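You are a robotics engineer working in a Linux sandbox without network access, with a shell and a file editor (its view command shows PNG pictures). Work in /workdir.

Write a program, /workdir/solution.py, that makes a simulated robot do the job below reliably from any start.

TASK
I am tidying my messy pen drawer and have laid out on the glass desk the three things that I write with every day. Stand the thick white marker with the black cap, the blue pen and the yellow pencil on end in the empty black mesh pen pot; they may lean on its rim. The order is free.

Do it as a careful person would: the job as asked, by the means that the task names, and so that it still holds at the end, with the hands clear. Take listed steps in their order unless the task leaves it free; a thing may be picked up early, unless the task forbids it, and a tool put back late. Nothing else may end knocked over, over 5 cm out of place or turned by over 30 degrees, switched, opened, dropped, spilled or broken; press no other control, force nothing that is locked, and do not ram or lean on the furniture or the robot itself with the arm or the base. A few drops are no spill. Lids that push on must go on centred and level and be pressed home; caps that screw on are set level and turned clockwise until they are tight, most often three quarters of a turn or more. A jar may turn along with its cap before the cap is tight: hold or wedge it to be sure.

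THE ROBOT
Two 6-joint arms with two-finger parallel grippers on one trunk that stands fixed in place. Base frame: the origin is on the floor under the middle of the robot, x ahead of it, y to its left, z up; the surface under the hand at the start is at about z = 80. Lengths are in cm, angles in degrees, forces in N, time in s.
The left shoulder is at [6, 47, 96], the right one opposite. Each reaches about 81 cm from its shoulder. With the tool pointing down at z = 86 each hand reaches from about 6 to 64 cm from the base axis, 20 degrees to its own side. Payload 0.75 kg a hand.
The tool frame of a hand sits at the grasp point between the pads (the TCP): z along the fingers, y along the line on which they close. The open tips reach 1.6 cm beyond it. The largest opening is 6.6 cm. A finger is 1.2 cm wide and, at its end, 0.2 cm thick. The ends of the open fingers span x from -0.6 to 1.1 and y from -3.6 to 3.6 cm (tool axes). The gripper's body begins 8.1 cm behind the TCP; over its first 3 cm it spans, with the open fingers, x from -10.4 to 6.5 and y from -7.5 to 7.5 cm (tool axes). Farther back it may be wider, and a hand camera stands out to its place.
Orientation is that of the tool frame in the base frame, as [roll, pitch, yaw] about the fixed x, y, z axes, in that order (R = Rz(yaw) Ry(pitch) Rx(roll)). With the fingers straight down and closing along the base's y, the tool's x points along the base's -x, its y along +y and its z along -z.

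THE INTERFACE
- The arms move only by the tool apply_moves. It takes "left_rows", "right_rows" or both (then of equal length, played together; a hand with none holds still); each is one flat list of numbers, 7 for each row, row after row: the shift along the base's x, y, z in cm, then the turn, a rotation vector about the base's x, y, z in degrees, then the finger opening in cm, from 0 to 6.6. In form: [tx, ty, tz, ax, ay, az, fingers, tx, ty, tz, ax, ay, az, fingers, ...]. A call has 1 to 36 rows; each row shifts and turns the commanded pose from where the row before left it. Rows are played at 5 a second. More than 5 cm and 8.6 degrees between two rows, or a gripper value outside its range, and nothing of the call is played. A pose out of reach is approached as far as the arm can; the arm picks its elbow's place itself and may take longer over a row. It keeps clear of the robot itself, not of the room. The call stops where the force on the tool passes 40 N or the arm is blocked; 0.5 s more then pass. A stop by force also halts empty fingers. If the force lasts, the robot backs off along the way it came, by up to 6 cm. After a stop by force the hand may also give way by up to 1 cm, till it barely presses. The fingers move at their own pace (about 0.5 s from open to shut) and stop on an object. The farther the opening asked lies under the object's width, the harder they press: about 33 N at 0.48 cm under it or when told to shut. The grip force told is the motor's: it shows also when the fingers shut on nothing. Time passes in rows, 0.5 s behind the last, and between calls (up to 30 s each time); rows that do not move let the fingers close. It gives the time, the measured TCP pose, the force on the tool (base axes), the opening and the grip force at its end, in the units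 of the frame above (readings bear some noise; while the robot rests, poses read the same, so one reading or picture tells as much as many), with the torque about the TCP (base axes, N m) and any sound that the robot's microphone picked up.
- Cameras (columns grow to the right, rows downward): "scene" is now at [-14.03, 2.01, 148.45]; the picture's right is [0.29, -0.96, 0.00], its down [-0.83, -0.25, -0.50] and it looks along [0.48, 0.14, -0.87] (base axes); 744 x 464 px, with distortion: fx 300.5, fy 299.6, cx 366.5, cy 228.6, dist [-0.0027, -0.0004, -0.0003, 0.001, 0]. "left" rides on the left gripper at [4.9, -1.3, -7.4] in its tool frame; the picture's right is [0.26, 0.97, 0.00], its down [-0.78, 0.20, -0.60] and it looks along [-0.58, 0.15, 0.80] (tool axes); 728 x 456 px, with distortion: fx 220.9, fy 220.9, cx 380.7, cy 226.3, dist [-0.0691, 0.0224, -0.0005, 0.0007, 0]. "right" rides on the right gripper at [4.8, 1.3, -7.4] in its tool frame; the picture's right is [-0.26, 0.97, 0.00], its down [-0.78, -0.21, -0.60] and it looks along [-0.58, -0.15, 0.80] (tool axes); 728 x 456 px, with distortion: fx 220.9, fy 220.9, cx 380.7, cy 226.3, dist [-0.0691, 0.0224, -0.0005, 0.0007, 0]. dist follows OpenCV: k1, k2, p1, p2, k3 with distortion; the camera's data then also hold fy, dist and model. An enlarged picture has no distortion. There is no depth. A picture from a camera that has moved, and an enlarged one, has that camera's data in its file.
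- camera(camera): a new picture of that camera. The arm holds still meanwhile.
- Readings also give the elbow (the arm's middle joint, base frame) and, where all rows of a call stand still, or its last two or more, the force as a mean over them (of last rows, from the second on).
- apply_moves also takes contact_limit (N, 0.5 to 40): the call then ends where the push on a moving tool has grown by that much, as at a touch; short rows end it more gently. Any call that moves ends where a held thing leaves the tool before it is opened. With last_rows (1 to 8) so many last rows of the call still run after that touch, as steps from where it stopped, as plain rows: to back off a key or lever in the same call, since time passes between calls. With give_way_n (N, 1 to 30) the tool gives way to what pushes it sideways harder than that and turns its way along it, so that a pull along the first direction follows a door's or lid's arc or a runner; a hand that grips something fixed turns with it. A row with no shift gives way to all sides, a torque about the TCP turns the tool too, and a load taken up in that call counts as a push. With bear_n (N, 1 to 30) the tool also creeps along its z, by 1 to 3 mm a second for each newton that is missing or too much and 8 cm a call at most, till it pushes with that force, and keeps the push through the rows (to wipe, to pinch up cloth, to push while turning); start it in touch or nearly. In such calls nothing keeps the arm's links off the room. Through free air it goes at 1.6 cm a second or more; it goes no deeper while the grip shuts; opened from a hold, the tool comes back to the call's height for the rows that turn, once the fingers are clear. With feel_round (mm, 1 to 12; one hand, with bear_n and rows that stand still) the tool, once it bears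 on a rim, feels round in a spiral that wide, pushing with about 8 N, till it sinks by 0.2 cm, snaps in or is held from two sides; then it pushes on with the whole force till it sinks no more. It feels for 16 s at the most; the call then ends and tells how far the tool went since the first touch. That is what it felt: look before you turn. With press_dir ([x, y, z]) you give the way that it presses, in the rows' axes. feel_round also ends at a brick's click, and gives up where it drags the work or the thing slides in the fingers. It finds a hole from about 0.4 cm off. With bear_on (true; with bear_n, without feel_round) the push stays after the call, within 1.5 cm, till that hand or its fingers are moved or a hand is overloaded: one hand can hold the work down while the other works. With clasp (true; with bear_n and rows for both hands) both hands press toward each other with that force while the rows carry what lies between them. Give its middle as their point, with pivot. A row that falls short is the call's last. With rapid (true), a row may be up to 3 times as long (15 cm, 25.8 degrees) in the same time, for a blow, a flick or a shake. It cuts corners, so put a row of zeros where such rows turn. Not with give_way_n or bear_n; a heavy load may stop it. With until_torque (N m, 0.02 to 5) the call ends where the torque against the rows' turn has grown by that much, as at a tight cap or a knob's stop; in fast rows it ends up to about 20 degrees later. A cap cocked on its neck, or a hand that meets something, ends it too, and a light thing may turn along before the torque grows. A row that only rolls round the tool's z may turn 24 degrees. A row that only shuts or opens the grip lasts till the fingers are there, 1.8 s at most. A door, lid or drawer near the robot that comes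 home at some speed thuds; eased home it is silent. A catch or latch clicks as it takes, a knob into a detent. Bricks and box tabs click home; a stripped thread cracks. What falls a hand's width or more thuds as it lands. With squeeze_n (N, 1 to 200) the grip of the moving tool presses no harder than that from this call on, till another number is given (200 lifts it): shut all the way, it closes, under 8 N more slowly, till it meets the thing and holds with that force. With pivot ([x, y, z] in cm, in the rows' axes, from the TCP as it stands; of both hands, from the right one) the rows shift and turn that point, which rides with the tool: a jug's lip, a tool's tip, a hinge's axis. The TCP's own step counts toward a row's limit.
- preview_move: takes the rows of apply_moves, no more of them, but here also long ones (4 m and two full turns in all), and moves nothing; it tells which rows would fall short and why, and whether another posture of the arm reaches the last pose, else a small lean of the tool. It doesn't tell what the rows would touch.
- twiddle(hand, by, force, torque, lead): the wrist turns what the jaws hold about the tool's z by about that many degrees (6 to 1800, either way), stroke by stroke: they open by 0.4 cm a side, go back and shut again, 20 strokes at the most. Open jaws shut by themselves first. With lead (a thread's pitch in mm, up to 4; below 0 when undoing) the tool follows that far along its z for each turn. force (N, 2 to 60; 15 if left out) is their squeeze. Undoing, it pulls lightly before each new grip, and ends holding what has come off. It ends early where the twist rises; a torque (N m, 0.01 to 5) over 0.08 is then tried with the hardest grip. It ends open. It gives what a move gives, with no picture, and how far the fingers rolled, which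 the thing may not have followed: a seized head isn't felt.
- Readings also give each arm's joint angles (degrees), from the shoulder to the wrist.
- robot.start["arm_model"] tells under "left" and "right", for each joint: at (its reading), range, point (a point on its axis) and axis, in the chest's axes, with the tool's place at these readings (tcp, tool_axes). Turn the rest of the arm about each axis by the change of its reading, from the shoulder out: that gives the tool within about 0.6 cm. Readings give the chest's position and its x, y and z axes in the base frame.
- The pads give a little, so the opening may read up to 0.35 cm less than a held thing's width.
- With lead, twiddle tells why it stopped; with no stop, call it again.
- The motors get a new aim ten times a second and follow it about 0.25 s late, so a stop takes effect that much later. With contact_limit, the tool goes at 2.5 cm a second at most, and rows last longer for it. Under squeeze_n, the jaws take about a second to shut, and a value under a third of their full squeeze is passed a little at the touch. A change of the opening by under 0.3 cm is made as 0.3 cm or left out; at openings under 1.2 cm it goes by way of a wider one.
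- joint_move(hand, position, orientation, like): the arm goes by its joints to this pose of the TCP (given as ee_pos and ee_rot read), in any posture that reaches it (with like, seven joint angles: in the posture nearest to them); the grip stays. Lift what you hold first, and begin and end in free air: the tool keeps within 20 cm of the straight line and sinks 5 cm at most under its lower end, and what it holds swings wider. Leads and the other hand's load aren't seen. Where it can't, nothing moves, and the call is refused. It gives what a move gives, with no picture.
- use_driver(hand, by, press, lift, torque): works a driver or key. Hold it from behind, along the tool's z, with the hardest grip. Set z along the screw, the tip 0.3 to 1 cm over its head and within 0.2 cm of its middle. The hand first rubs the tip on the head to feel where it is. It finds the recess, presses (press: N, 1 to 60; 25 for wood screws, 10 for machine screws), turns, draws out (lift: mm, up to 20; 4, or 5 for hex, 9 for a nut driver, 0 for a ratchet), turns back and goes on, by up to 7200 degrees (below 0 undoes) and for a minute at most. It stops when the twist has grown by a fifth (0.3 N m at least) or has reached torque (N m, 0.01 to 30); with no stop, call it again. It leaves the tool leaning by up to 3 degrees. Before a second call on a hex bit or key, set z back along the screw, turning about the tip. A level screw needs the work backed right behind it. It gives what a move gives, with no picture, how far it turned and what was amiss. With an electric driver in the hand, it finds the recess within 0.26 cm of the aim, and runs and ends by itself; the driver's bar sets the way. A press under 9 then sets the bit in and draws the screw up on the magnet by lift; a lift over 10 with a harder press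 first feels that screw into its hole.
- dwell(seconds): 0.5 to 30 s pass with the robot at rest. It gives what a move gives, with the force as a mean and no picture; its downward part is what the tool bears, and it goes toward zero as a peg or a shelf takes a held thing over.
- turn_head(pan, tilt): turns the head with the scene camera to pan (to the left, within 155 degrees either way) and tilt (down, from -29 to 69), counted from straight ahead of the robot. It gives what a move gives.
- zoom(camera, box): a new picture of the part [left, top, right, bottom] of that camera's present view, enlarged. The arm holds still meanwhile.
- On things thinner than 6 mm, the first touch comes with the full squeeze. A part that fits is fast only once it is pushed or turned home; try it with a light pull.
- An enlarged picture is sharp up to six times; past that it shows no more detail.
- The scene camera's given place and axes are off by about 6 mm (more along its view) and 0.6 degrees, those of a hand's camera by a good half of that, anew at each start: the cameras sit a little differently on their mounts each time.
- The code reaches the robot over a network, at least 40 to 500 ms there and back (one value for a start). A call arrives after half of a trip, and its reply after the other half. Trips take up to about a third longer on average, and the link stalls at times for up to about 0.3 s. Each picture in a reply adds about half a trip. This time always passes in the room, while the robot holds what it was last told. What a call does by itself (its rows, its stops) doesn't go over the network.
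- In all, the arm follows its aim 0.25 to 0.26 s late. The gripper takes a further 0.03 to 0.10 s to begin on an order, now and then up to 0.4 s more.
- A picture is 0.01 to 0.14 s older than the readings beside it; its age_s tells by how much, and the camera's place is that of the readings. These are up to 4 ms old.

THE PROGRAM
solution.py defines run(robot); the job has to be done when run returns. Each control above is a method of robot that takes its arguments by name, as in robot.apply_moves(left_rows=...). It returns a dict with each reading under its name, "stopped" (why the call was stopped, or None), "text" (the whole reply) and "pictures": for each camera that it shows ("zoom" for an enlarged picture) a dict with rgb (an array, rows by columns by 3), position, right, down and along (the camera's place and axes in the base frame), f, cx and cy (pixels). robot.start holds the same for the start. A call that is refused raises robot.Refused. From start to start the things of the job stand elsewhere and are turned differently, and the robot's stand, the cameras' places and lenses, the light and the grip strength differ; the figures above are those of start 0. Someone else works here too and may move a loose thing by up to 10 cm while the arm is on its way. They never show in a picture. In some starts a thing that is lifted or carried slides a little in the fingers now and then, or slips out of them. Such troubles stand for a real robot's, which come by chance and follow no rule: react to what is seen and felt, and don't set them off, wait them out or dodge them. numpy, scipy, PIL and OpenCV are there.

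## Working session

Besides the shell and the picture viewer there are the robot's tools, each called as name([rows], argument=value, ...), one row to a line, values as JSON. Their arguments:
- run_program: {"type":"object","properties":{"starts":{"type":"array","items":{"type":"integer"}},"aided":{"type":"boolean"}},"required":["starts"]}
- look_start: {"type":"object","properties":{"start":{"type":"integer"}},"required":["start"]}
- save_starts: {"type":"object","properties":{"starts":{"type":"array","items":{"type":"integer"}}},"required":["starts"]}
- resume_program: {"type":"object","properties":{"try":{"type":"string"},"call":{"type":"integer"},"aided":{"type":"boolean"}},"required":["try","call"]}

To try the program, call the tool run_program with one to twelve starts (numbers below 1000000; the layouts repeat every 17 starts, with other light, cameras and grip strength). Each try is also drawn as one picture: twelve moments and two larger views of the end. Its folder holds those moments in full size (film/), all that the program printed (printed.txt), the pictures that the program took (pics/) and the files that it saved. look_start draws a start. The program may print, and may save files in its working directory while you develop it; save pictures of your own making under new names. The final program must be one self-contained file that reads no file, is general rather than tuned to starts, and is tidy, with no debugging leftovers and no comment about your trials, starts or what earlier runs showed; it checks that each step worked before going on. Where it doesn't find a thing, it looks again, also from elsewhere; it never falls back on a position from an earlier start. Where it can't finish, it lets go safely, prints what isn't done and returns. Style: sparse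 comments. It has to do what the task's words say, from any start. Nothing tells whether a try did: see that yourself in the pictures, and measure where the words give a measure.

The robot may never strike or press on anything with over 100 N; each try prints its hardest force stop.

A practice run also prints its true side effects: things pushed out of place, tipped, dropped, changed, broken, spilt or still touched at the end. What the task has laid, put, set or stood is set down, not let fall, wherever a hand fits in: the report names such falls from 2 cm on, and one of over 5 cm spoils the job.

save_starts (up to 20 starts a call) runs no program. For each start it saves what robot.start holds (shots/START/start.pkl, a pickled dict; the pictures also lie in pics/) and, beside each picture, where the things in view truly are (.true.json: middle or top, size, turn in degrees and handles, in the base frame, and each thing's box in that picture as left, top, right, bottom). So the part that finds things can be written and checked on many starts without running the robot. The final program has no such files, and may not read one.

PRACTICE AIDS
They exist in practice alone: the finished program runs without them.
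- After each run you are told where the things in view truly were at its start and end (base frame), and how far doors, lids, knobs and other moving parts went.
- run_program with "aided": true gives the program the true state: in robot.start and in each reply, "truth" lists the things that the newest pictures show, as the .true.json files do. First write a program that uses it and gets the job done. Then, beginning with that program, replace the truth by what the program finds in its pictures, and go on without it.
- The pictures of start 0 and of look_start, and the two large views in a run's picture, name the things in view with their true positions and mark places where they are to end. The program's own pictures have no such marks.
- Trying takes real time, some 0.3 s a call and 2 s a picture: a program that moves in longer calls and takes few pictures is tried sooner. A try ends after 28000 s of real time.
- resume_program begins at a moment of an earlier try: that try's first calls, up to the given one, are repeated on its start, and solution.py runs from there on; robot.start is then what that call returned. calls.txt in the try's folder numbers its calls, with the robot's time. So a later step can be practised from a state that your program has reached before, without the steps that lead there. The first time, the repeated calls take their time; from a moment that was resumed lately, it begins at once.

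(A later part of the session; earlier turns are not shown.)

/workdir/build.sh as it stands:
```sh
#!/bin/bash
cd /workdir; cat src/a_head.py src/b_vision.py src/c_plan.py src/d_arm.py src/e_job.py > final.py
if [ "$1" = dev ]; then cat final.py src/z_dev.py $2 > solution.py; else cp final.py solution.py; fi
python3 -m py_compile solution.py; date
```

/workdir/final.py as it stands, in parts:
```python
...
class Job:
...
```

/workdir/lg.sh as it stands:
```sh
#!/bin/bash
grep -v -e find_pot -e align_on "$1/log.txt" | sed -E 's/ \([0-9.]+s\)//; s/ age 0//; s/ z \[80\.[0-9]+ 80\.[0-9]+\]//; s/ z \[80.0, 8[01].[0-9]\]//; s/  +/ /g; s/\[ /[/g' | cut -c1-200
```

```bash
cd /workdir && ./build.sh && cmp solution.py runs/017_start118/solution.py && echo "clean build == the version tried un-aided"; python3 summ.py '018*'; for r in 108 111; do echo "== $r"; ./lg.sh runs/018_start$r | grep -B6 -A5 TROUBLE; done
```

```text
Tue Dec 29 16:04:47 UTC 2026
clean build == the version tried un-aided
018_start103 r(0,-1,28,0,0) r(0,-1,28,0,0) l(0,-1,28,0,0) | pot moved 0.3 up 0.0 | pot:0.64(30) al:0.64(3) held:0.56(15) standing:0.42(6)
018_start108 r(1,-1,28,0,0) r(0,-1,28,-16,-18) l(0,-1,28,0,0) !227.4 pencil left the fingers r(0,-1,28,0,0) | pot moved 0.1 up 0.0 | pot:0.21(30) al:0.58(3) held:0.62(12) standing:0.54(6)
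018_start109 r(1,-1,28,0,0) !26.2 marker is not where it was see r(1,-1,28,0,0) r(0,-1,0,-8,0) l(0,-1,28,0,0) | pot moved 0.1 up 0.0 | pot:0.42(36) al:0.55(5) held:0.03(39) standing:0.51(6)
018_start110 r(0,-1,28,0,0) r(1,1,20,0,0) r(1,-1,0,8,0) | pot moved 0.0 up 0.0 | pot:0.27(30) al:0.46(4) held:0.52(12) standing:0.35(8)
018_start111 r(0,-1,28,0,0) !43.2 marker left the fingers r(1,-1,28,0,0) r(1,-1,20,0,0) r(1,1,28,0,0) | pot moved 0.0 up 0.0 | pot:0.52(29) al:0.59(3) held:0.58(12) standing:0.54(6)
018_start115 r(1,-1,28,0,0) r(1,-1,28,0,0) l(0,-1,28,0,0) | pot moved 0.0 up 0.0 | pot:0.75(27) al:0.61(3) held:0.51(12) standing:0.42(6)
== 108
 212.5 #67 fit_lying pencil [28.67 4.08 80.38] yaw 21 0.84 true [29.6, 3.2, 80.4] yaw 18.0
 212.5 #68 fit_lying pencil [29.16 4.3 80.38] yaw -159 0.58 true [29.6, 3.2, 80.4] yaw 18.0
 220.3 touch left True from 82.84 to [23.56 2.14 81.27] limit 3.4 target [23.54 2.09 81.67]
 223.2 #69 fit_lying pencil [29.07 4.19 80.38] yaw 22 0.77 true [29.6, 3.2, 80.4] yaw 18.0
 223.2 #70 fit_lying pencil [29.58 4.39 80.38] yaw -158 0.53 true [29.6, 3.2, 80.4] yaw 18.0
 225.4 fingers left 0.0 0.6 call 152
 227.4 TROUBLE the pencil left the fingers
 229.0 fingers left 1.5 1.51 call 154
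 237.2 #72 find_lying pencil [29.2 3.53 80.38] yaw 18 [0.99 0.99 0.47 0.27] true [29.4, 3.7, 80.4] yaw 18.0 z [79.8, 80.9]
 237.2 #73 plan_grasp right Grasp(top=0, side=-1, tilt=28, roll=0, skew=0)
 249.8 #74 fit_lying pencil [28.6 4.85 80.38] yaw 22 0.99 true [29.4, 3.7, 80.4] yaw 18.0 z [79.8, 80.9]
 249.8 #75 fit_lying pencil [28.64 4.81 80.38] yaw -157 0.58 true [29.4, 3.7, 80.4] yaw 18.0 z [79.8, 80.9]
== 111
 28.9 #10 fit_lying marker [26.14 -28.17 80.87] yaw -58 0.87 true [25.8, -29.2, 80.9] yaw -58.0
 28.9 #11 fit_lying marker [24.21 -25.02 80.87] yaw 121 0.58 true [25.8, -29.2, 80.9] yaw -58.0
 36.6 touch right True from 82.71 to [23.53 -23.9 81.56] limit 3.2 target [23.54 -23.95 81.67]
 38.8 #12 fit_lying marker [26.06 -28.05 80.87] yaw -58 0.75 true [25.8, -29.2, 80.9] yaw -58.0
 38.8 #13 fit_lying marker [23.5 -25.48 80.87] yaw 130 0.57 true [25.8, -29.2, 80.9] yaw -58.0
 41.1 fingers right 0.0 1.55 call 20
 43.2 TROUBLE the marker left the fingers
 44.8 fingers right 1.5 1.5 call 22
 51.9 #15 find_lying marker [26.77 -29.65 80.87] yaw -60 [0.91 0.63 0.47 0.43] true [25.6, -29.4, 80.9] yaw -59.0
 51.9 #16 find_lying blue pen [51.42 -25.18 80.48] yaw -166 [0.85 0.35 0.34 0.33] true [49.6, -24.7, 80.5] yaw -165.0
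 51.9 #17 find_lying pencil [29.42 11.86 80.38] yaw -64 [0.97 0.74 0.46 0.26] true [28.2, 11.7, 80.4] yaw -64.0
 51.9 #18 plan_grasp right Grasp(top=1, side=-1, tilt=28, roll=0, skew=0)
```

```bash
cd /workdir && for r in 108 111; do echo "== $r"; t=$(grep TROUBLE runs/018_start$r/log.txt | head -1 | awk '{print $1}'); awk -v t=$t '$2>t-14 && $2<=t+0.1' runs/018_start$r/moves.txt | cut -c1-330; done
```

```text
== 108
141 214.5 left 5 [ 0.37  0.18 -2.38] [23.42, 2.16, 82.84] [-0.8, -4.7, 4.9] 3.59 [79.8, 38.1, 0.0, 82.9, -29.9, 67.6, -65.6] 
142 215.5 left 2 [ 0.05 -0.03 -0.3 ] [23.42, 2.22, 82.4] [-1.3, 4.5, 4.1] 3.59 [79.8, 38.6, 0.0, 82.9, -29.9, 67.4, -65.5] 
143 216.4 left 2 [ 0.05 -0.05 -0.3 ] [23.43, 2.19, 82.03] [-2.0, 5.3, 5.0] 3.59 [79.8, 39.1, 0.0, 82.9, -30.0, 67.0, -65.3] 
144 217.4 left 2 [ 0.04 -0.04 -0.3 ] [23.43, 2.2, 81.67] [-2.4, 5.0, 4.5] 3.59 [79.8, 39.5, 0.0, 82.9, -30.1, 66.7, -65.1] 
145 218.4 left 2 [ 0.04 -0.04 -0.3 ] [23.55, 2.19, 81.43] [-2.1, 5.9, 4.2] 3.59 [79.6, 39.8, 0.0, 82.9, -30.2, 66.4, -65.0] 
146 219.3 left 2 [-0.   -0.04 -0.3 ] [23.54, 2.19, 81.27] [-3.6, 12.6, 7.1] 3.61 [79.6, 40.0, 0.0, 82.8, -30.3, 66.3, -64.9] 
147 220.3 left 2 [ 0.   -0.04 -0.3 ] [23.56, 2.14, 81.27] [-5.8, 20.8, 11.4] 3.72 [79.6, 40.1, 0.0, 82.7, -30.3, 66.3, -64.9] 
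148 221.3 left 2 [0.   0.   0.25] [23.57, 2.14, 81.26] [-3.9, 12.6, 7.2] 3.67 [79.6, 40.1, 0.0, 82.7, -30.3, 66.4, -64.9] 
149 222.2 left 2 [0.   0.   0.25] [23.58, 2.13, 81.27] [-2.0, 10.9, 3.9] 3.64 [79.6, 40.1, 0.0, 82.7, -30.3, 66.4, -64.9] 
150 223.2 left 2 [0.   0.   0.25] [23.58, 2.12, 81.27] [-2.6, 11.7, 1.7] 3.59 [79.6, 40.1, 0.0, 82.6, -30.3, 66.4, -64.9] 
152 225.4 left 4 [0. 0. 0.] [23.59, 2.1, 81.27] [-1.7, 5.3, 2.9] 0.6 [79.6, 40.1, 0.0, 82.6, -30.3, 66.4, -64.9] 
153 227.4 left 7 [0. 0. 6.] [23.59, 2.55, 85.58] [2.0, -10.4, 0.5] 0.0 [79.6, 36.1, 0.0, 80.9, -29.2, 72.8, -68.8] stopped in row 6 (left hand): the held thing left the tool; the commanded pose is now the measured one
== 111
11 31.2 right 5 [-0.05  0.09 -2.  ] [23.54, -23.93, 82.71] [1.0, 1.1, 6.5] 4.49 [68.0, 16.2, 0.0, 123.4, -26.0, 60.7, -37.2] 
12 32.4 right 2 [ 0.   -0.01 -0.3 ] [23.55, -23.9, 82.46] [0.6, 3.2, 7.3] 4.49 [68.0, 16.6, 0.0, 123.5, -26.1, 60.2, -36.9] 
13 33.4 right 2 [-0.   -0.02 -0.3 ] [23.51, -23.93, 82.18] [0.5, 2.7, 6.5] 4.49 [68.1, 17.0, 0.0, 123.6, -26.2, 59.7, -36.6] 
14 34.5 right 2 [ 0.01 -0.01 -0.3 ] [23.5, -23.91, 81.81] [0.3, 2.3, 6.4] 4.49 [68.1, 17.5, 0.0, 123.7, -26.4, 59.2, -36.4] 
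15 35.5 right 2 [ 0.02 -0.02 -0.3 ] [23.52, -23.91, 81.58] [-2.4, 0.5, 9.4] 4.49 [68.1, 18.0, 0.0, 123.7, -26.6, 58.8, -36.1] 
16 36.6 right 2 [ 0.01 -0.02 -0.3 ] [23.53, -23.9, 81.56] [-2.1, -0.3, 13.2] 4.47 [68.1, 18.0, 0.0, 123.7, -26.6, 58.7, -35.9] 
17 37.7 right 2 [0.   0.   0.25] [23.52, -23.9, 81.56] [-0.4, 5.0, 8.3] 4.47 [68.1, 18.0, 0.0, 123.8, -26.7, 58.7, -35.8] 
18 38.8 right 2 [0.   0.   0.25] [23.5, -23.92, 81.57] [-0.1, -0.1, 1.6] 4.51 [68.2, 18.0, 0.0, 123.8, -26.7, 58.8, -35.9] 
20 41.1 right 4 [0. 0. 0.] [23.46, -23.98, 81.55] [-0.9, 0.5, 0.2] 1.55 [68.1, 18.0, 0.0, 123.8, -26.5, 59.0, -36.2] 
21 43.2 right 7 [0. 0. 6.] [23.15, -24.52, 86.61] [-1.0, -2.0, 0.0] 0.0 [68.3, 11.0, 0.0, 121.8, -24.2, 69.1, -41.1] stopped in row 5 (right hand): the held thing left the tool; the commanded pose is now the measured one
```

```bash
cd /workdir && ./lg.sh runs/018_start109 | grep -v -e fit_lying -e find_lying | cut -c1-190
```

```text
 8.1 #5 plan_grasp right Grasp(top=1, side=-1, tilt=28, roll=0, skew=0)
 26.2 TROUBLE the marker is not where it was seen
 31.7 #16 plan_grasp right Grasp(top=1, side=-1, tilt=28, roll=0, skew=0)
 54.6 touch right True from 82.75 to [39.16 -30.06 81.23] limit 3.3 target [39.11 -30.01 81.67]
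 59.5 fingers right 0.0 1.9 call 31
 61.5 #26 plan_insertion cost 3.8 foot [0.6 -0.9 0.6] up [-0.11 0.19 0.97] z [-0.13 0.75 -0.65]
 72.2 #30 fit_held marker [38.54 0.6 101.57] yaw 73 z [94.89 108.25] 0.73 shift [-1.54 0.71 0.32 0.17 0.23 0.43] true [39.0, 0.1, 101.5] yaw 101.0 z [94.6, 108.3]
 72.2 #31 plan_insertion cost 4.6 foot [-0.6 0. 0.49] up [0.1 -0. 0.99] z [-0.2 0.84 -0.51]
 76.9 #33 fit_held marker [41.72 -2.76 99.35] yaw -15 z [92.61 106.09] 0.73 shift [0.19 0.26 -0.26 -0.48 0.14 -0.21] true [42.3, -3.4, 99.5] yaw -5.0 z [92.7, 106.3]
 80.3 #35 fit_held marker [41.57 -3.23 97.35] yaw 11 z [90.63 104.06] 0.73 shift [0.08 -0.13 -0.01 -0.08 0.01 0. ] true [42.1, -3.8, 97.5] yaw 12.0 z [90.7, 104.4]
 84.5 #37 fit_held marker [40.71 -2.59 92.35] yaw -15 z [85.62 99.07] 0.63 shift [-0.17 0.39 0.3 -0.45 0.15 0.32] true [41.5, -3.3, 92.3] yaw -4.0 z [85.5, 99.1]
 95.2 touch right True from 93.25 to [42.01 -4.15 91.78] limit 2.4 target [41.94 -4.23 92.04]
 100.6 fingers right 3.4 3.38 call 66
 107.9 #39 fit_standing marker [41.22 -4.25 86.87] yaw -33 z [80.69 93.05] 0.71 true [42.3, -5.1, 86.9] yaw -36.0 z [80.3, 93.6]
 113.2 #43 plan_grasp right Grasp(top=0, side=-1, tilt=0, roll=-8, skew=0)
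 137.0 touch right True from 82.78 to [53.63 -16.34 81.84] limit 3.1 target [53.52 -16.31 81.67]
 142.8 fingers right 1.7 1.66 call 90
 145.7 touch right True from 81.84 to [53.58 -16.38 81.71] limit 1.2 target [53.47 -16.44 81.84]
 150.1 fingers right 0.0 1.12 call 97
 152.1 #53 plan_insertion cost 11.3 foot [0. 2.1 0.51] up [0.19 -0.11 0.97] z [0.97 -0.12 -0.21]
 162.9 #57 fit_held blue pen [46.46 -5.53 106.23] yaw -46 z [113.18 99.27] 0.31 shift [-1.44 -0.6 0.25 2.77 -4.11 0.29] true [46.7, -3.8, 105.4] yaw 129.0 z [98.3, 112.5]
 162.9 #58 fit_held blue pen [46.05 -4.06 106.15] yaw -56 z [112.86 99.44] 0.30 shift [-1.14 1.67 -0.51 -2.42 -2.85 -0.28] true [46.7, -3.8, 105.4] yaw 129.0 z [98.3, 112.5]
 162.9 #59 fit_held blue pen [45.42 -3.08 105.68] yaw 156 z [112.57 98.78] 0.27 shift [-0.66 0.13 0.46 4.11 -0.41 -1.68] true [46.7, -3.8, 105.4] yaw 129.0 z [98.3, 112.5]
 162.9 #60 fit_held blue pen [52.09 -2.47 110.09] yaw 8 z [113.81 106.36] 0.25 shift [1.32 0.34 0.48 4.05 2.28 3.82] true [46.7, -3.8, 105.4] yaw 129.0 z [98.3, 112.5]
 162.9 #61 fit_held blue pen [41.32 -2.12 111.26] yaw 162 z [112.78 109.74] 0.25 shift [-0.06 -0.4 1.72 -1.16 1.8 5.84] true [46.7, -3.8, 105.4] yaw 129.0 z [98.3, 112.5]
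 162.9 #63 plan_insertion cost 15.3 foot [0. 2.1 0.51] up [0.19 -0.11 0.97] z [0.97 -0.12 -0.21]
 176.3 #67 fit_held blue pen [45.36 -5.2 102.04] yaw -131 z [109.01 95.07] 0.27 shift [-0.05 0.01 -0.88 0.9 -3.54 -0.97] true [45.8, -4.1, 102.5] yaw 135.0 z [95.4, 109.6]
 176.3 #68 fit_held blue pen [45.26 -5.22 102.15] yaw -134 z [109.14 95.16] 0.27 shift [0.82 -0.22 -1.21 -4.26 -2.72 -1.42] true [45.8, -4.1, 102.5] yaw 135.0 z [95.4, 109.6]
 176.3 #69 fit_held blue pen [44.74 -2.92 102.78] yaw 150 z [109.8 95.76] 0.26 shift [-1.35 0.77 0.77 5.13 -0.24 -1.95] true [45.8, -4.1, 102.5] yaw 135.0 z [95.4, 109.6]
 176.3 #70 fit_held blue pen [46.55 -7.67 104.98] yaw -37 z [111.44 98.53] 0.17 shift [-0.02 -1.94 1.08 -4.11 -5.23 -0.71] true [45.8, -4.1, 102.5] yaw 135.0 z [95.4, 109.6]
 176.3 #71 fit_held blue pen [43.83 -1.45 104.13] yaw 160 z [108.56 99.7 ] 0.14 shift [1.75 0.84 0.59 3.64 2.39 -1.59] true [45.8, -4.1, 102.5] yaw 135.0 z [95.4, 109.6]
 176.3 #73 plan_insertion cost 18.1 foot [-2.7 1.2 0.56] up [0.3 0.17 0.94] z [0.79 0.52 -0.34]
 190.1 #77 fit_held blue pen [44.88 2.7 99.95] yaw -160 z [106.52 93.39] 0.49 shift [0.63 -0.29 -0.09 0.08 0.69 -0.06] true [45.6, 2.0, 99.6] yaw -158.0 z [92.8, 106.5]
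 190.1 #78 fit_held blue pen [44.91 2.62 99.91] yaw -160 z [106.5 93.33] 0.48 shift [1.37 0.1 -0.76 -4.2 -2.13 0.25] true [45.6, 2.0, 99.6] yaw -158.0 z [92.8, 106.5]
 190.1 #79 fit_held blue pen [44.77 2.7 100.01] yaw -160 z [106.55 93.47] 0.46 shift [0.11 -0.57 0.91 3.72 3.1 -2.51] true [45.6, 2.0, 99.6] yaw -158.0 z [92.8, 106.5]
 190.1 #80 fit_held blue pen [51.69 3.58 101.36] yaw -7 z [105.61 97.11] 0.17 shift [0.92 1.42 -1.85 6.63 -3.54 2.2 ] true [45.6, 2.0, 99.6] yaw -158.0 z [92.8, 106.5]
 190.1 #81 fit_held blue pen [40.35 2.29 102.84] yaw -173 z [103.12 102.55] 0.18 shift [0.06 -1.05 -1.42 -2.59 4.35 2.37] true [45.6, 2.0, 99.6] yaw -158.0 z [92.8, 106.5]
 190.1 #82 plan_insertion cost 17.4 foot [-2.7 1.2 0.56] up [0.3 0.17 0.94] z [0.79 0.5 -0.34]
 196.2 #84 fit_held blue pen [44.5 2.14 101.67] yaw -150 z [108.33 95. ] 0.38 shift [0.17 0.01 -0.14 0.09 0.01 -0.12] true [45.2, 1.4, 101.4] yaw -146.0 z [94.5, 108.3]
 196.2 #85 fit_held blue pen [45.43 2.27 101.58] yaw -115 z [108.59 94.57] 0.13 shift [0.25 0.4 -0.66 -1.61 -2.55 -0.53] true [45.2, 1.4, 101.4] yaw -146.0 z [94.5, 108.3]
 196.2 #86 fit_held blue pen [44.02 2.04 102.89] yaw -165 z [107.97 97.8 ] 0.19 shift [1.89 -0.26 0.59 0.86 2.36 0.5 ] true [45.2, 1.4, 101.4] yaw -146.0 z [94.5, 108.3]
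 196.2 #87 fit_held blue pen [50.64 3.47 103. ] yaw 8 z [108.29 97.71] 0.18 shift [1.27 0.56 -1.28 4.99 -2.4 0.44] true [45.2, 1.4, 101.4] yaw -146.0 z [94.5, 108.3]
 196.2 #88 fit_held blue pen [39.72 1.43 103.52] yaw -168 z [104.52 102.52] 0.09 shift [-0.35 -0.67 -1.65 -2.67 3.28 1.27] true [45.2, 1.4, 101.4] yaw -146.0 z [94.5, 108.3]
 204.0 #90 fit_held blue pen [43.14 1.41 98.8 ] yaw -147 z [105.6 92. ] 0.39 shift [-0.35 0.07 0.72 0.38 0.17 0.49] true [43.9, 0.7, 98.2] yaw -147.0 z [91.3, 105.1]
 204.0 #91 fit_held blue pen [44.11 1.48 98.57] yaw -117 z [105.58 91.56] 0.13 shift [0.18 0.5 -0.15 -1.73 -2.58 -0.04] true [43.9, 0.7, 98.2] yaw -147.0 z [91.3, 105.1]
 204.0 #92 fit_held blue pen [42.59 1.32 98.52] yaw -161 z [104.36 92.68] 0.19 shift [0.8 0. 0.61 1.72 2.43 -0.94] true [43.9, 0.7, 98.2] yaw -147.0 z [91.3, 105.1]
 204.0 #93 fit_held blue pen [46.18 2.93 99.39] yaw 13 z [105.5 93.29] 0.03 shift [-0.81 0.74 -0.62 0.59 -2.02 -0.58] true [43.9, 0.7, 98.2] yaw -147.0 z [91.3, 105.1]
 204.0 #94 fit_held blue pen [39.89 -0.46 101.72] yaw -150 z [104.21 99.23] 0.16 shift [0.09 0.27 1.68 -0.01 0.44 1.7 ] true [43.9, 0.7, 98.2] yaw -147.0 z [91.3, 105.1]
 209.9 #96 fit_held blue pen [41.43 0.5 92.47] yaw -149 z [99.18 85.77] 0.38 shift [-0.07 0.24 0.4 0.15 0.19 0.35] true [42.1, -0.3, 91.7] yaw -149.0 z [84.8, 98.6]
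 209.9 #97 fit_held blue pen [42.49 0.33 92.02] yaw -117 z [98.97 85.07] 0.19 shift [0.62 0.76 -0.53 -1.55 -2.82 -0.3 ] true [42.1, -0.3, 91.7] yaw -149.0 z [84.8, 98.6]
 209.9 #98 fit_held blue pen [40.93 0.47 91.8 ] yaw -165 z [97.11 86.49] 0.22 shift [1.38 -0.17 -0.52 0.82 2.62 -1.07] true [42.1, -0.3, 91.7] yaw -149.0 z [84.8, 98.6]
 209.9 #99 fit_held blue pen [45.84 1.38 93.36] yaw 1 z [99.53 87.2 ] 0.12 shift [0.9 1.21 -0.16 2.29 -3.01 -0.21] true [42.1, -0.3, 91.7] yaw -149.0 z [84.8, 98.6]
 209.9 #100 fit_held blue pen [40.51 -1.41 93.06] yaw -146 z [96.49 89.64] 0.17 shift [1.42 0.14 0.19 2.46 0.15 -1.74] true [42.1, -0.3, 91.7] yaw -149.0 z [84.8, 98.6]
 219.9 touch right True from 92.53 to [39.91 -0.4 91.78] limit 2.3 target [39.91 -0.43 91.52]
 224.4 fingers right 2.5 2.52 call 149
 232.7 #102 fit_standing marker [41.7 -3.97 87.48] yaw -9 z [81.17 93.79] 0.51 true [42.7, -4.3, 86.8] yaw -15.0 z [80.1, 93.5]
 232.7 #103 fit_standing blue pen [41.27 -2.23 86.76] yaw 171 z [92.55 80.97] 0.54 true [41.9, -2.9, 86.3] yaw 172.0 z [80.0, 92.6]
 237.8 #106 plan_grasp left Grasp(top=0, side=-1, tilt=28, roll=0, skew=0)
 256.1 touch left True from 82.79 to [23.43 11.45 81.8 ] limit 3.3 target [23.48 11.48 81.67]
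 261.9 fingers left 0.0 0.6 call 172
 263.9 #116 plan_insertion cost 5.3 foot [2.1 1.5 0.49] up [-0.19 0.11 0.97] z [-0.27 -0.86 -0.44]
 274.1 #120 fit_held pencil [38.46 1.32 105.07] yaw -54 z [113.58 96.56] 0.60 shift [1.08 0.85 0.26 -0.01 0.93 0.12] true [38.3, 0.6, 105.7] yaw -40.0 z [97.2, 114.3]
 274.1 #121 plan_insertion cost 5.8 foot [2.1 1.5 0.49] up [-0.19 0.11 0.97] z [-0.23 -0.86 -0.45]
 278.2 #123 fit_held pencil [38.18 1.47 103.59] yaw -27 z [111.93 95.25] 0.54 shift [0.3 -0.04 -0.63 0.65 0. -0.56] true [37.6, 0.7, 104.7] yaw -23.0 z [96.4, 113.1]
 281.9 #125 fit_held pencil [38.2 0.98 99.75] yaw -35 z [108.17 91.33] 0.55 shift [-0.1 0.11 0.58 -0.58 -0.09 0.52] true [38.1, 0.2, 100.3] yaw -24.0 z [91.8, 108.7]
 283.9 #127 fit_held pencil [38.79 0.87 99.1 ] yaw -26 z [107.43 90.76] 0.54 shift [-0.19 -0.08 -0.44 0.36 0.08 -0.34] true [38.6, 0.1, 100.0] yaw -21.0 z [91.7, 108.4]
 287.8 #129 fit_held pencil [39.33 0.3 95.1 ] yaw -32 z [103.51 86.69] 0.65 shift [-0.43 0.09 1.34 -0.81 0.13 1.26] true [39.9, -0.5, 94.6] yaw -24.0 z [86.2, 103.1]
 296.8 touch left True from 95.44 to [39.55 0.41 94.14] limit 2.4 target [39.45 0.62 94.28]
 301.2 fingers left 2.0 2.05 call 207
 309.1 #131 fit_standing marker [41.65 -3.4 86.92] yaw -14 z [80.94 92.89] 0.61 true [42.5, -4.4, 86.8] yaw -14.0 z [80.2, 93.4]
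 309.1 #132 fit_standing blue pen [40.62 -2.27 87.2 ] yaw 170 z [93.6 80.79] 0.52 true [41.9, -3.0, 86.3] yaw 172.0 z [80.0, 92.6]
 309.1 #133 fit_standing pencil [39.06 -1.21 88.33] yaw -5 z [95.76 80.9 ] 0.73 true [40.0, -2.1, 87.7] yaw -4.0 z [80.2, 95.3]
```

```bash
cd /workdir && cat src/z_inject.py; grep -l -e "could not be lined up" -e "does not go into" -e "no way into" runs/*/log.txt runs/*/printed.txt 2>/dev/null | head; cat > src/z_inject2.py <<'EOF'

# fault injection: the scene camera misses the pencil; the blue pen is not seen in the hand the first time
_spot = Job.spot
def _spot2(s, view, pen, centre, reach, give):
    ends, score = _spot(s, view, pen, centre, reach, give)
    return (ends, 0.2) if pen.name == 'pencil' and view.position[2] > 130 else (ends, score)
Job.spot = _spot2
_mh = Job.measure_held; _cnt = [0]
def _mh2(s, arm, top, reach):
    if arm.pen.name == 'blue pen' and _cnt[0] < 3:
        _cnt[0] += 1; return None
    return _mh(s, arm, top, reach)
Job.measure_held = _mh2
EOF
./build.sh dev src/z_inject2.py
```

```text
# ---- fault injection (development only)
_done = set()
_bt = Job.bring_to
def _bring(s, arm, top, lane, height):
    want = {'marker': None, 'blue pen': entry_height(s.standing), 'pencil': DESK_Z + POT_HEIGHT + 1.4}[arm.pen.name]
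    r = _bt(s, arm, top, lane, height)
    if want is not None and abs(height - want) < 0.01 and arm.pen not in _done:
        _done.add(arm.pen); say('INJECT drop', arm.pen.name)
        h = arm.name + '_rows'
        s.robot.apply_moves(**{h: [0, 0, 0, 0, 0, 0, 2.5] * 4}); arm.play([], 4)
    return r
Job.bring_to = _bring
_wp = Job.watch_pot
def _watch(s, w):
    if 'pot' not in _done:
        _done.add('pot'); say('INJECT stale pot'); s.pot = s.pot + [3, 6, 0]
        a = s.other(w); a.glide(a.position + [3, 6, 0])
    return _wp(s, w)
Job.watch_pot = _watch
runs/012_start1/log.txt
runs/013_start1/log.txt
runs/012_start1/printed.txt
runs/013_start1/printed.txt
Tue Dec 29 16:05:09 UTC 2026
```

run_program(starts=[103,105,106,112], aided=true)

```text
start 103: the program ran to its end; ended at 432 s after 275 calls; force stops 0; side effects: none; picture: runs/019_start103/film.png
truly, at the start (base frame, cm): marker pen middle [32.0, -6.0, 80.9], turned 2.0 degrees; pen pot top [50.8, -0.1, 80.4], turned -96.0 degrees; pencil middle [27.1, 9.8, 80.4], turned 48.0 degrees; rubber-grip pen middle [47.0, -21.9, 80.5], turned 4.0 degrees; pen pot middle [50.8, -0.1, 84.9], turned -96.0 degrees; computer mouse middle [58.0, 17.0, 82.2], turned -82.0 degrees; mouse mat middle [57.5, 16.5, 80.2], turned -90.0 degrees; dial middle [73.0, 19.0, 84.8], turned to 0.0 degrees (shut 0.0, open 355.0); mobile phone middle [70.0, -4.2, 80.5], turned -115.0 degrees; timer middle [73.0, 19.0, 81.7], turned -100.0 degrees
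truly, at the end (base frame, cm): marker pen middle [51.5, 0.5, 86.6], turned -81.0 degrees; pen pot top [51.0, -0.1, 80.4], turned -96.0 degrees; pencil middle [48.6, 0.1, 88.0], turned -134.0 degrees; rubber-grip pen middle [50.0, 0.2, 86.3], turned -82.0 degrees
truly, parts that move: dial turns from 0 (shut) to 355 (open) degrees: 0 at the start, 0 to 0 on the way, 0 at the end; yellow order book cover turns from 0 (shut) to 185 (open) degrees: -0 at the start, -0 to -0 on the way, -0 at the end; phone side button slides from 0 (shut) to 1 (open) mm: -0 at the start, -0 to -0 on the way, -0 at the end; computer power button slides from 0 (shut) to 2 (open) mm: -0 at the start, -0 to -0 on the way, -0 at the end; top drawer slides from 0 (shut) to 300 (open) mm: 0 at the start, 0 to 0 on the way, 0 at the end
Setback: the marker left the fingers.
Setback: the blue pen could not be lined up with the pot.
Setback: the pencil has been moved.
All three were stood in the pot.

start 105: the program ran to its end; ended at 501 s after 290 calls; force stops 0; side effects: none; picture: runs/019_start105/film.png
truly, at the start (base frame, cm): marker pen middle [45.7, -23.4, 80.9], turned -112.0 degrees; pen pot top [44.9, -7.9, 80.4], turned -123.0 degrees; pencil middle [45.8, 12.3, 80.4], turned -125.0 degrees; rubber-grip pen middle [61.3, -18.6, 80.5], turned -159.0 degrees; pen pot middle [44.9, -7.9, 84.9], turned -123.0 degrees; computer mouse middle [63.0, 17.0, 82.2], turned -82.0 degrees; mouse mat middle [62.5, 16.5, 80.2], turned -90.0 degrees
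truly, at the end (base frame, cm): marker pen middle [46.0, -6.4, 87.0], turned 69.0 degrees; pen pot top [44.9, -8.0, 80.4], turned -123.0 degrees; pencil middle [43.4, -6.4, 87.7], turned -90.0 degrees; rubber-grip pen middle [44.8, -7.3, 86.3], turned 99.0 degrees; pen pot middle [44.9, -8.0, 84.9], turned -123.0 degrees
truly, parts that move: yellow order book cover turns from 0 (shut) to 185 (open) degrees: -0 at the start, -0 to -0 on the way, -0 at the end; top drawer slides from 0 (shut) to 300 (open) mm: 0 at the start, 0 to 0 on the way, 0 at the end; dial turns from 0 (shut) to 355 (open) degrees: 0 at the start, 0 to 0 on the way, 0 at the end; computer power button slides from 0 (shut) to 2 (open) mm: -0 at the start, -0 to -0 on the way, -0 at the end; phone side button slides from 0 (shut) to 1 (open) mm: -0 at the start, -0 to -0 on the way, -0 at the end; maroon notebook cover turns from 0 (shut) to 180 (open) degrees: 0 at the start, 0 to 0 on the way, 0 at the end; red hardback notebook cover turns from 0 (shut) to 185 (open) degrees: -0 at the start, -0 to -0 on the way, -0 at the end; lilac notebook cover turns from 0 (shut) to 180 (open) degrees: 0 at the start, 0 to 0 on the way, 0 at the end
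Setback: the marker is not where it was seen.
Setback: the blue pen could not be lined up with the pot.
Setback: the pencil has been moved.
All three were stood in the pot.

start 106: the program ran to its end; ended at 588 s after 365 calls; force stops 0; side effects: none; picture: runs/019_start106/film.png
truly, at the start (base frame, cm): marker pen middle [40.4, -28.3, 80.9], turned 17.0 degrees; pen pot top [37.5, -6.0, 80.4], turned -78.0 degrees; pencil middle [38.9, 21.0, 80.4], turned 151.0 degrees; rubber-grip pen middle [60.2, -16.6, 80.5], turned 119.0 degrees; pen pot middle [37.5, -6.0, 84.9], turned -78.0 degrees; computer mouse middle [63.0, 12.0, 82.2], turned -82.0 degrees; mouse mat middle [62.5, 11.5, 80.2], turned -90.0 degrees
truly, at the end (base frame, cm): marker pen middle [37.3, -5.5, 86.5], turned 98.0 degrees; pen pot top [37.4, -6.1, 80.4], turned -78.0 degrees; pencil middle [35.5, -7.0, 87.8], turned -113.0 degrees; rubber-grip pen middle [38.7, -3.9, 87.1], turned 102.0 degrees; pen pot middle [37.4, -6.1, 84.9], turned -78.0 degrees
truly, parts that move: yellow order book cover turns from 0 (shut) to 185 (open) degrees: -0 at the start, -0 to -0 on the way, -0 at the end; top drawer slides from 0 (shut) to 300 (open) mm: 0 at the start, 0 to 0 on the way, 0 at the end; dial turns from 0 (shut) to 355 (open) degrees: 0 at the start, 0 to 0 on the way, 0 at the end; lilac notebook cover turns from 0 (shut) to 180 (open) degrees: 0 at the start, 0 to 0 on the way, 0 at the end; computer power button slides from 0 (shut) to 2 (open) mm: -0 at the start, -0 to -0 on the way, -0 at the end; phone side button slides from 0 (shut) to 1 (open) mm: -0 at the start, -0 to -0 on the way, -0 at the end; maroon notebook cover turns from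 0 (shut) to 180 (open) degrees: 0 at the start, 0 to 0 on the way, 0 at the end
Setback: the blue pen could not be lined up with the pot.
Setback: the pencil has been moved.
Setback: the pencil left the fingers.
Setback: the pencil is not where it was seen.
All three were stood in the pot.

start 112: the program ran to its end; ended at 422 s after 267 calls; force stops 0; side effects: none; picture: runs/019_start112/film.png
truly, at the start (base frame, cm): marker pen middle [32.0, -31.6, 80.9], turned -101.0 degrees; pen pot top [27.4, -11.3, 80.4], turned 124.0 degrees; pencil middle [35.8, -2.9, 80.4], turned 171.0 degrees; rubber-grip pen middle [46.7, -13.7, 80.5], turned 173.0 degrees; pen pot middle [27.4, -11.3, 84.9], turned 124.0 degrees; computer mouse middle [58.0, 7.0, 82.2], turned -82.0 degrees; mouse mat middle [57.5, 6.5, 80.2], turned -90.0 degrees; dial middle [73.0, 9.0, 84.8], turned to 0.0 degrees (shut 0.0, open 355.0); timer middle [73.0, 9.0, 81.7], turned -100.0 degrees; mobile phone middle [70.0, -14.3, 80.5], turned -115.0 degrees
truly, at the end (base frame, cm): marker pen middle [27.1, -10.8, 86.6], turned -86.0 degrees; pen pot top [27.4, -11.3, 80.4], turned 123.0 degrees; pencil middle [26.8, -13.4, 87.7], turned 117.0 degrees; rubber-grip pen middle [28.7, -10.5, 86.4], turned 99.0 degrees; pen pot middle [27.4, -11.3, 84.9], turned 123.0 degrees; keyboard middle [60.0, 41.5, 81.3], turned -88.0 degrees
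truly, parts that move: dial turns from 0 (shut) to 355 (open) degrees: 0 at the start, 0 to 0 on the way, 0 at the end; yellow order book cover turns from 0 (shut) to 185 (open) degrees: -0 at the start, -0 to -0 on the way, -0 at the end; phone side button slides from 0 (shut) to 1 (open) mm: -0 at the start, -0 to -0 on the way, -0 at the end
Setback: the marker is not where it was seen.
Setback: the blue pen could not be lined up with the pot.
Setback: the pencil has been moved.
All three were stood in the pot.
```

```bash
cd /workdir && ./build.sh && cmp solution.py runs/017_start118/solution.py && echo restored; python3 summ.py '019*'
```

```text
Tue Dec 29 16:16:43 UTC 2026
restored
019_start103 r(0,-1,28,0,0) !41.5 marker left the fingers l(0,-1,28,0,0) r(0,-1,20,0,0) !193.1 blue pen could not be lined up r(0,-1,20,0,0) r(0,-1,28,0,0) !336.0 pencil has been moved l(1,-1,28,0,0) | pot moved 0.2 up 0.0 | pot:0.67(41) al:0.66(6) held:0.58(14) standing:0.48(6)
019_start105 r(1,-1,28,0,0) !27.4 marker is not where it was see r(1,-1,20,0,0) r(1,-1,28,-8,0) !226.9 blue pen could not be lined up r(1,-1,28,-8,0) l(0,-1,28,0,0) !394.6 pencil has been moved l(0,-1,28,0,0) | pot moved 0.1 up 0.0 | pot:0.66(41) al:0.49(6) held:0.55(14) standing:0.52(6)
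019_start106 r(1,-1,28,0,0) r(0,-1,10,-16,0) !174.2 blue pen could not be lined up r(1,-1,20,16,0) l(0,-1,20,0,0) !357.8 pencil has been moved l(0,-1,20,0,0) !423.7 pencil left the fingers l(1,-1,20,0,0) !464.3 pencil is not where it was see l(1,-1,20,8,0) | pot moved 0.1 up 0.0 | pot:0.69(50) al:0.54(10) held:0.51(13) standing:0.04(10)
019_start112 r(1,-1,28,0,0) !24.1 marker is not where it was see r(0,-1,28,0,0) r(0,-1,0,0,0) !182.1 blue pen could not be lined up r(1,1,10,0,0) r(0,-1,10,-8,0) !318.9 pencil has been moved r(0,-1,10,-8,0) | pot moved 0.1 up 0.0 | pot:0.52(41) al:0.55(7) held:0.67(12) standing:0.42(8)
```

```bash
cd /workdir && cmp solution.py runs/017_start118/solution.py && echo "clean file in place" && grep -c -i -e pickle -e 'open(' -e truth -e inject solution.py; ./lg.sh runs/019_start112 | grep -B8 "has been moved" | cut -c1-170
```

```text
clean file in place
0
 297.2 #95 fit_standing marker [26.7 -10.39 86.84] yaw -90 z [92.68 80.99] 0.80 true [27.0, -10.8, 86.6] yaw -87.0 z [80.1, 93.1]
 297.2 #96 fit_standing blue pen [28.71 -10.31 86.69] yaw 97 z [80.72 92.66] 0.68 true [28.7, -10.5, 86.4] yaw 100.0 z [80.0, 92.8]
 303.5 #98 find_lying pencil [35.64 -2.58 80.38] yaw 172 [0.84 0.41 0.27 0.27] true [35.8, -2.9, 80.4] yaw 171.0
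 308.9 #99 find_lying pencil [34.92 -2.15 80.38] yaw 169 [0.61 0.6 0.47 0.4 ] true [35.8, -2.9, 80.4] yaw 171.0
 308.9 #100 plan_grasp right Grasp(top=0, side=-1, tilt=10, roll=-8, skew=0)
 318.9 #101 fit_lying pencil [35.66 -2.6 80.38] yaw 173 0.93 true [35.8, -2.9, 80.4] yaw 171.0
 318.9 #102 fit_lying pencil [35.24 -2.46 80.38] yaw -7 0.65 true [35.8, -2.9, 80.4] yaw 171.0
 318.9 #104 fit_lying pencil [35.69 -2.6 80.38] yaw 172 0.80 true [35.8, -2.9, 80.4] yaw 171.0
 318.9 TROUBLE the pencil has been moved
```

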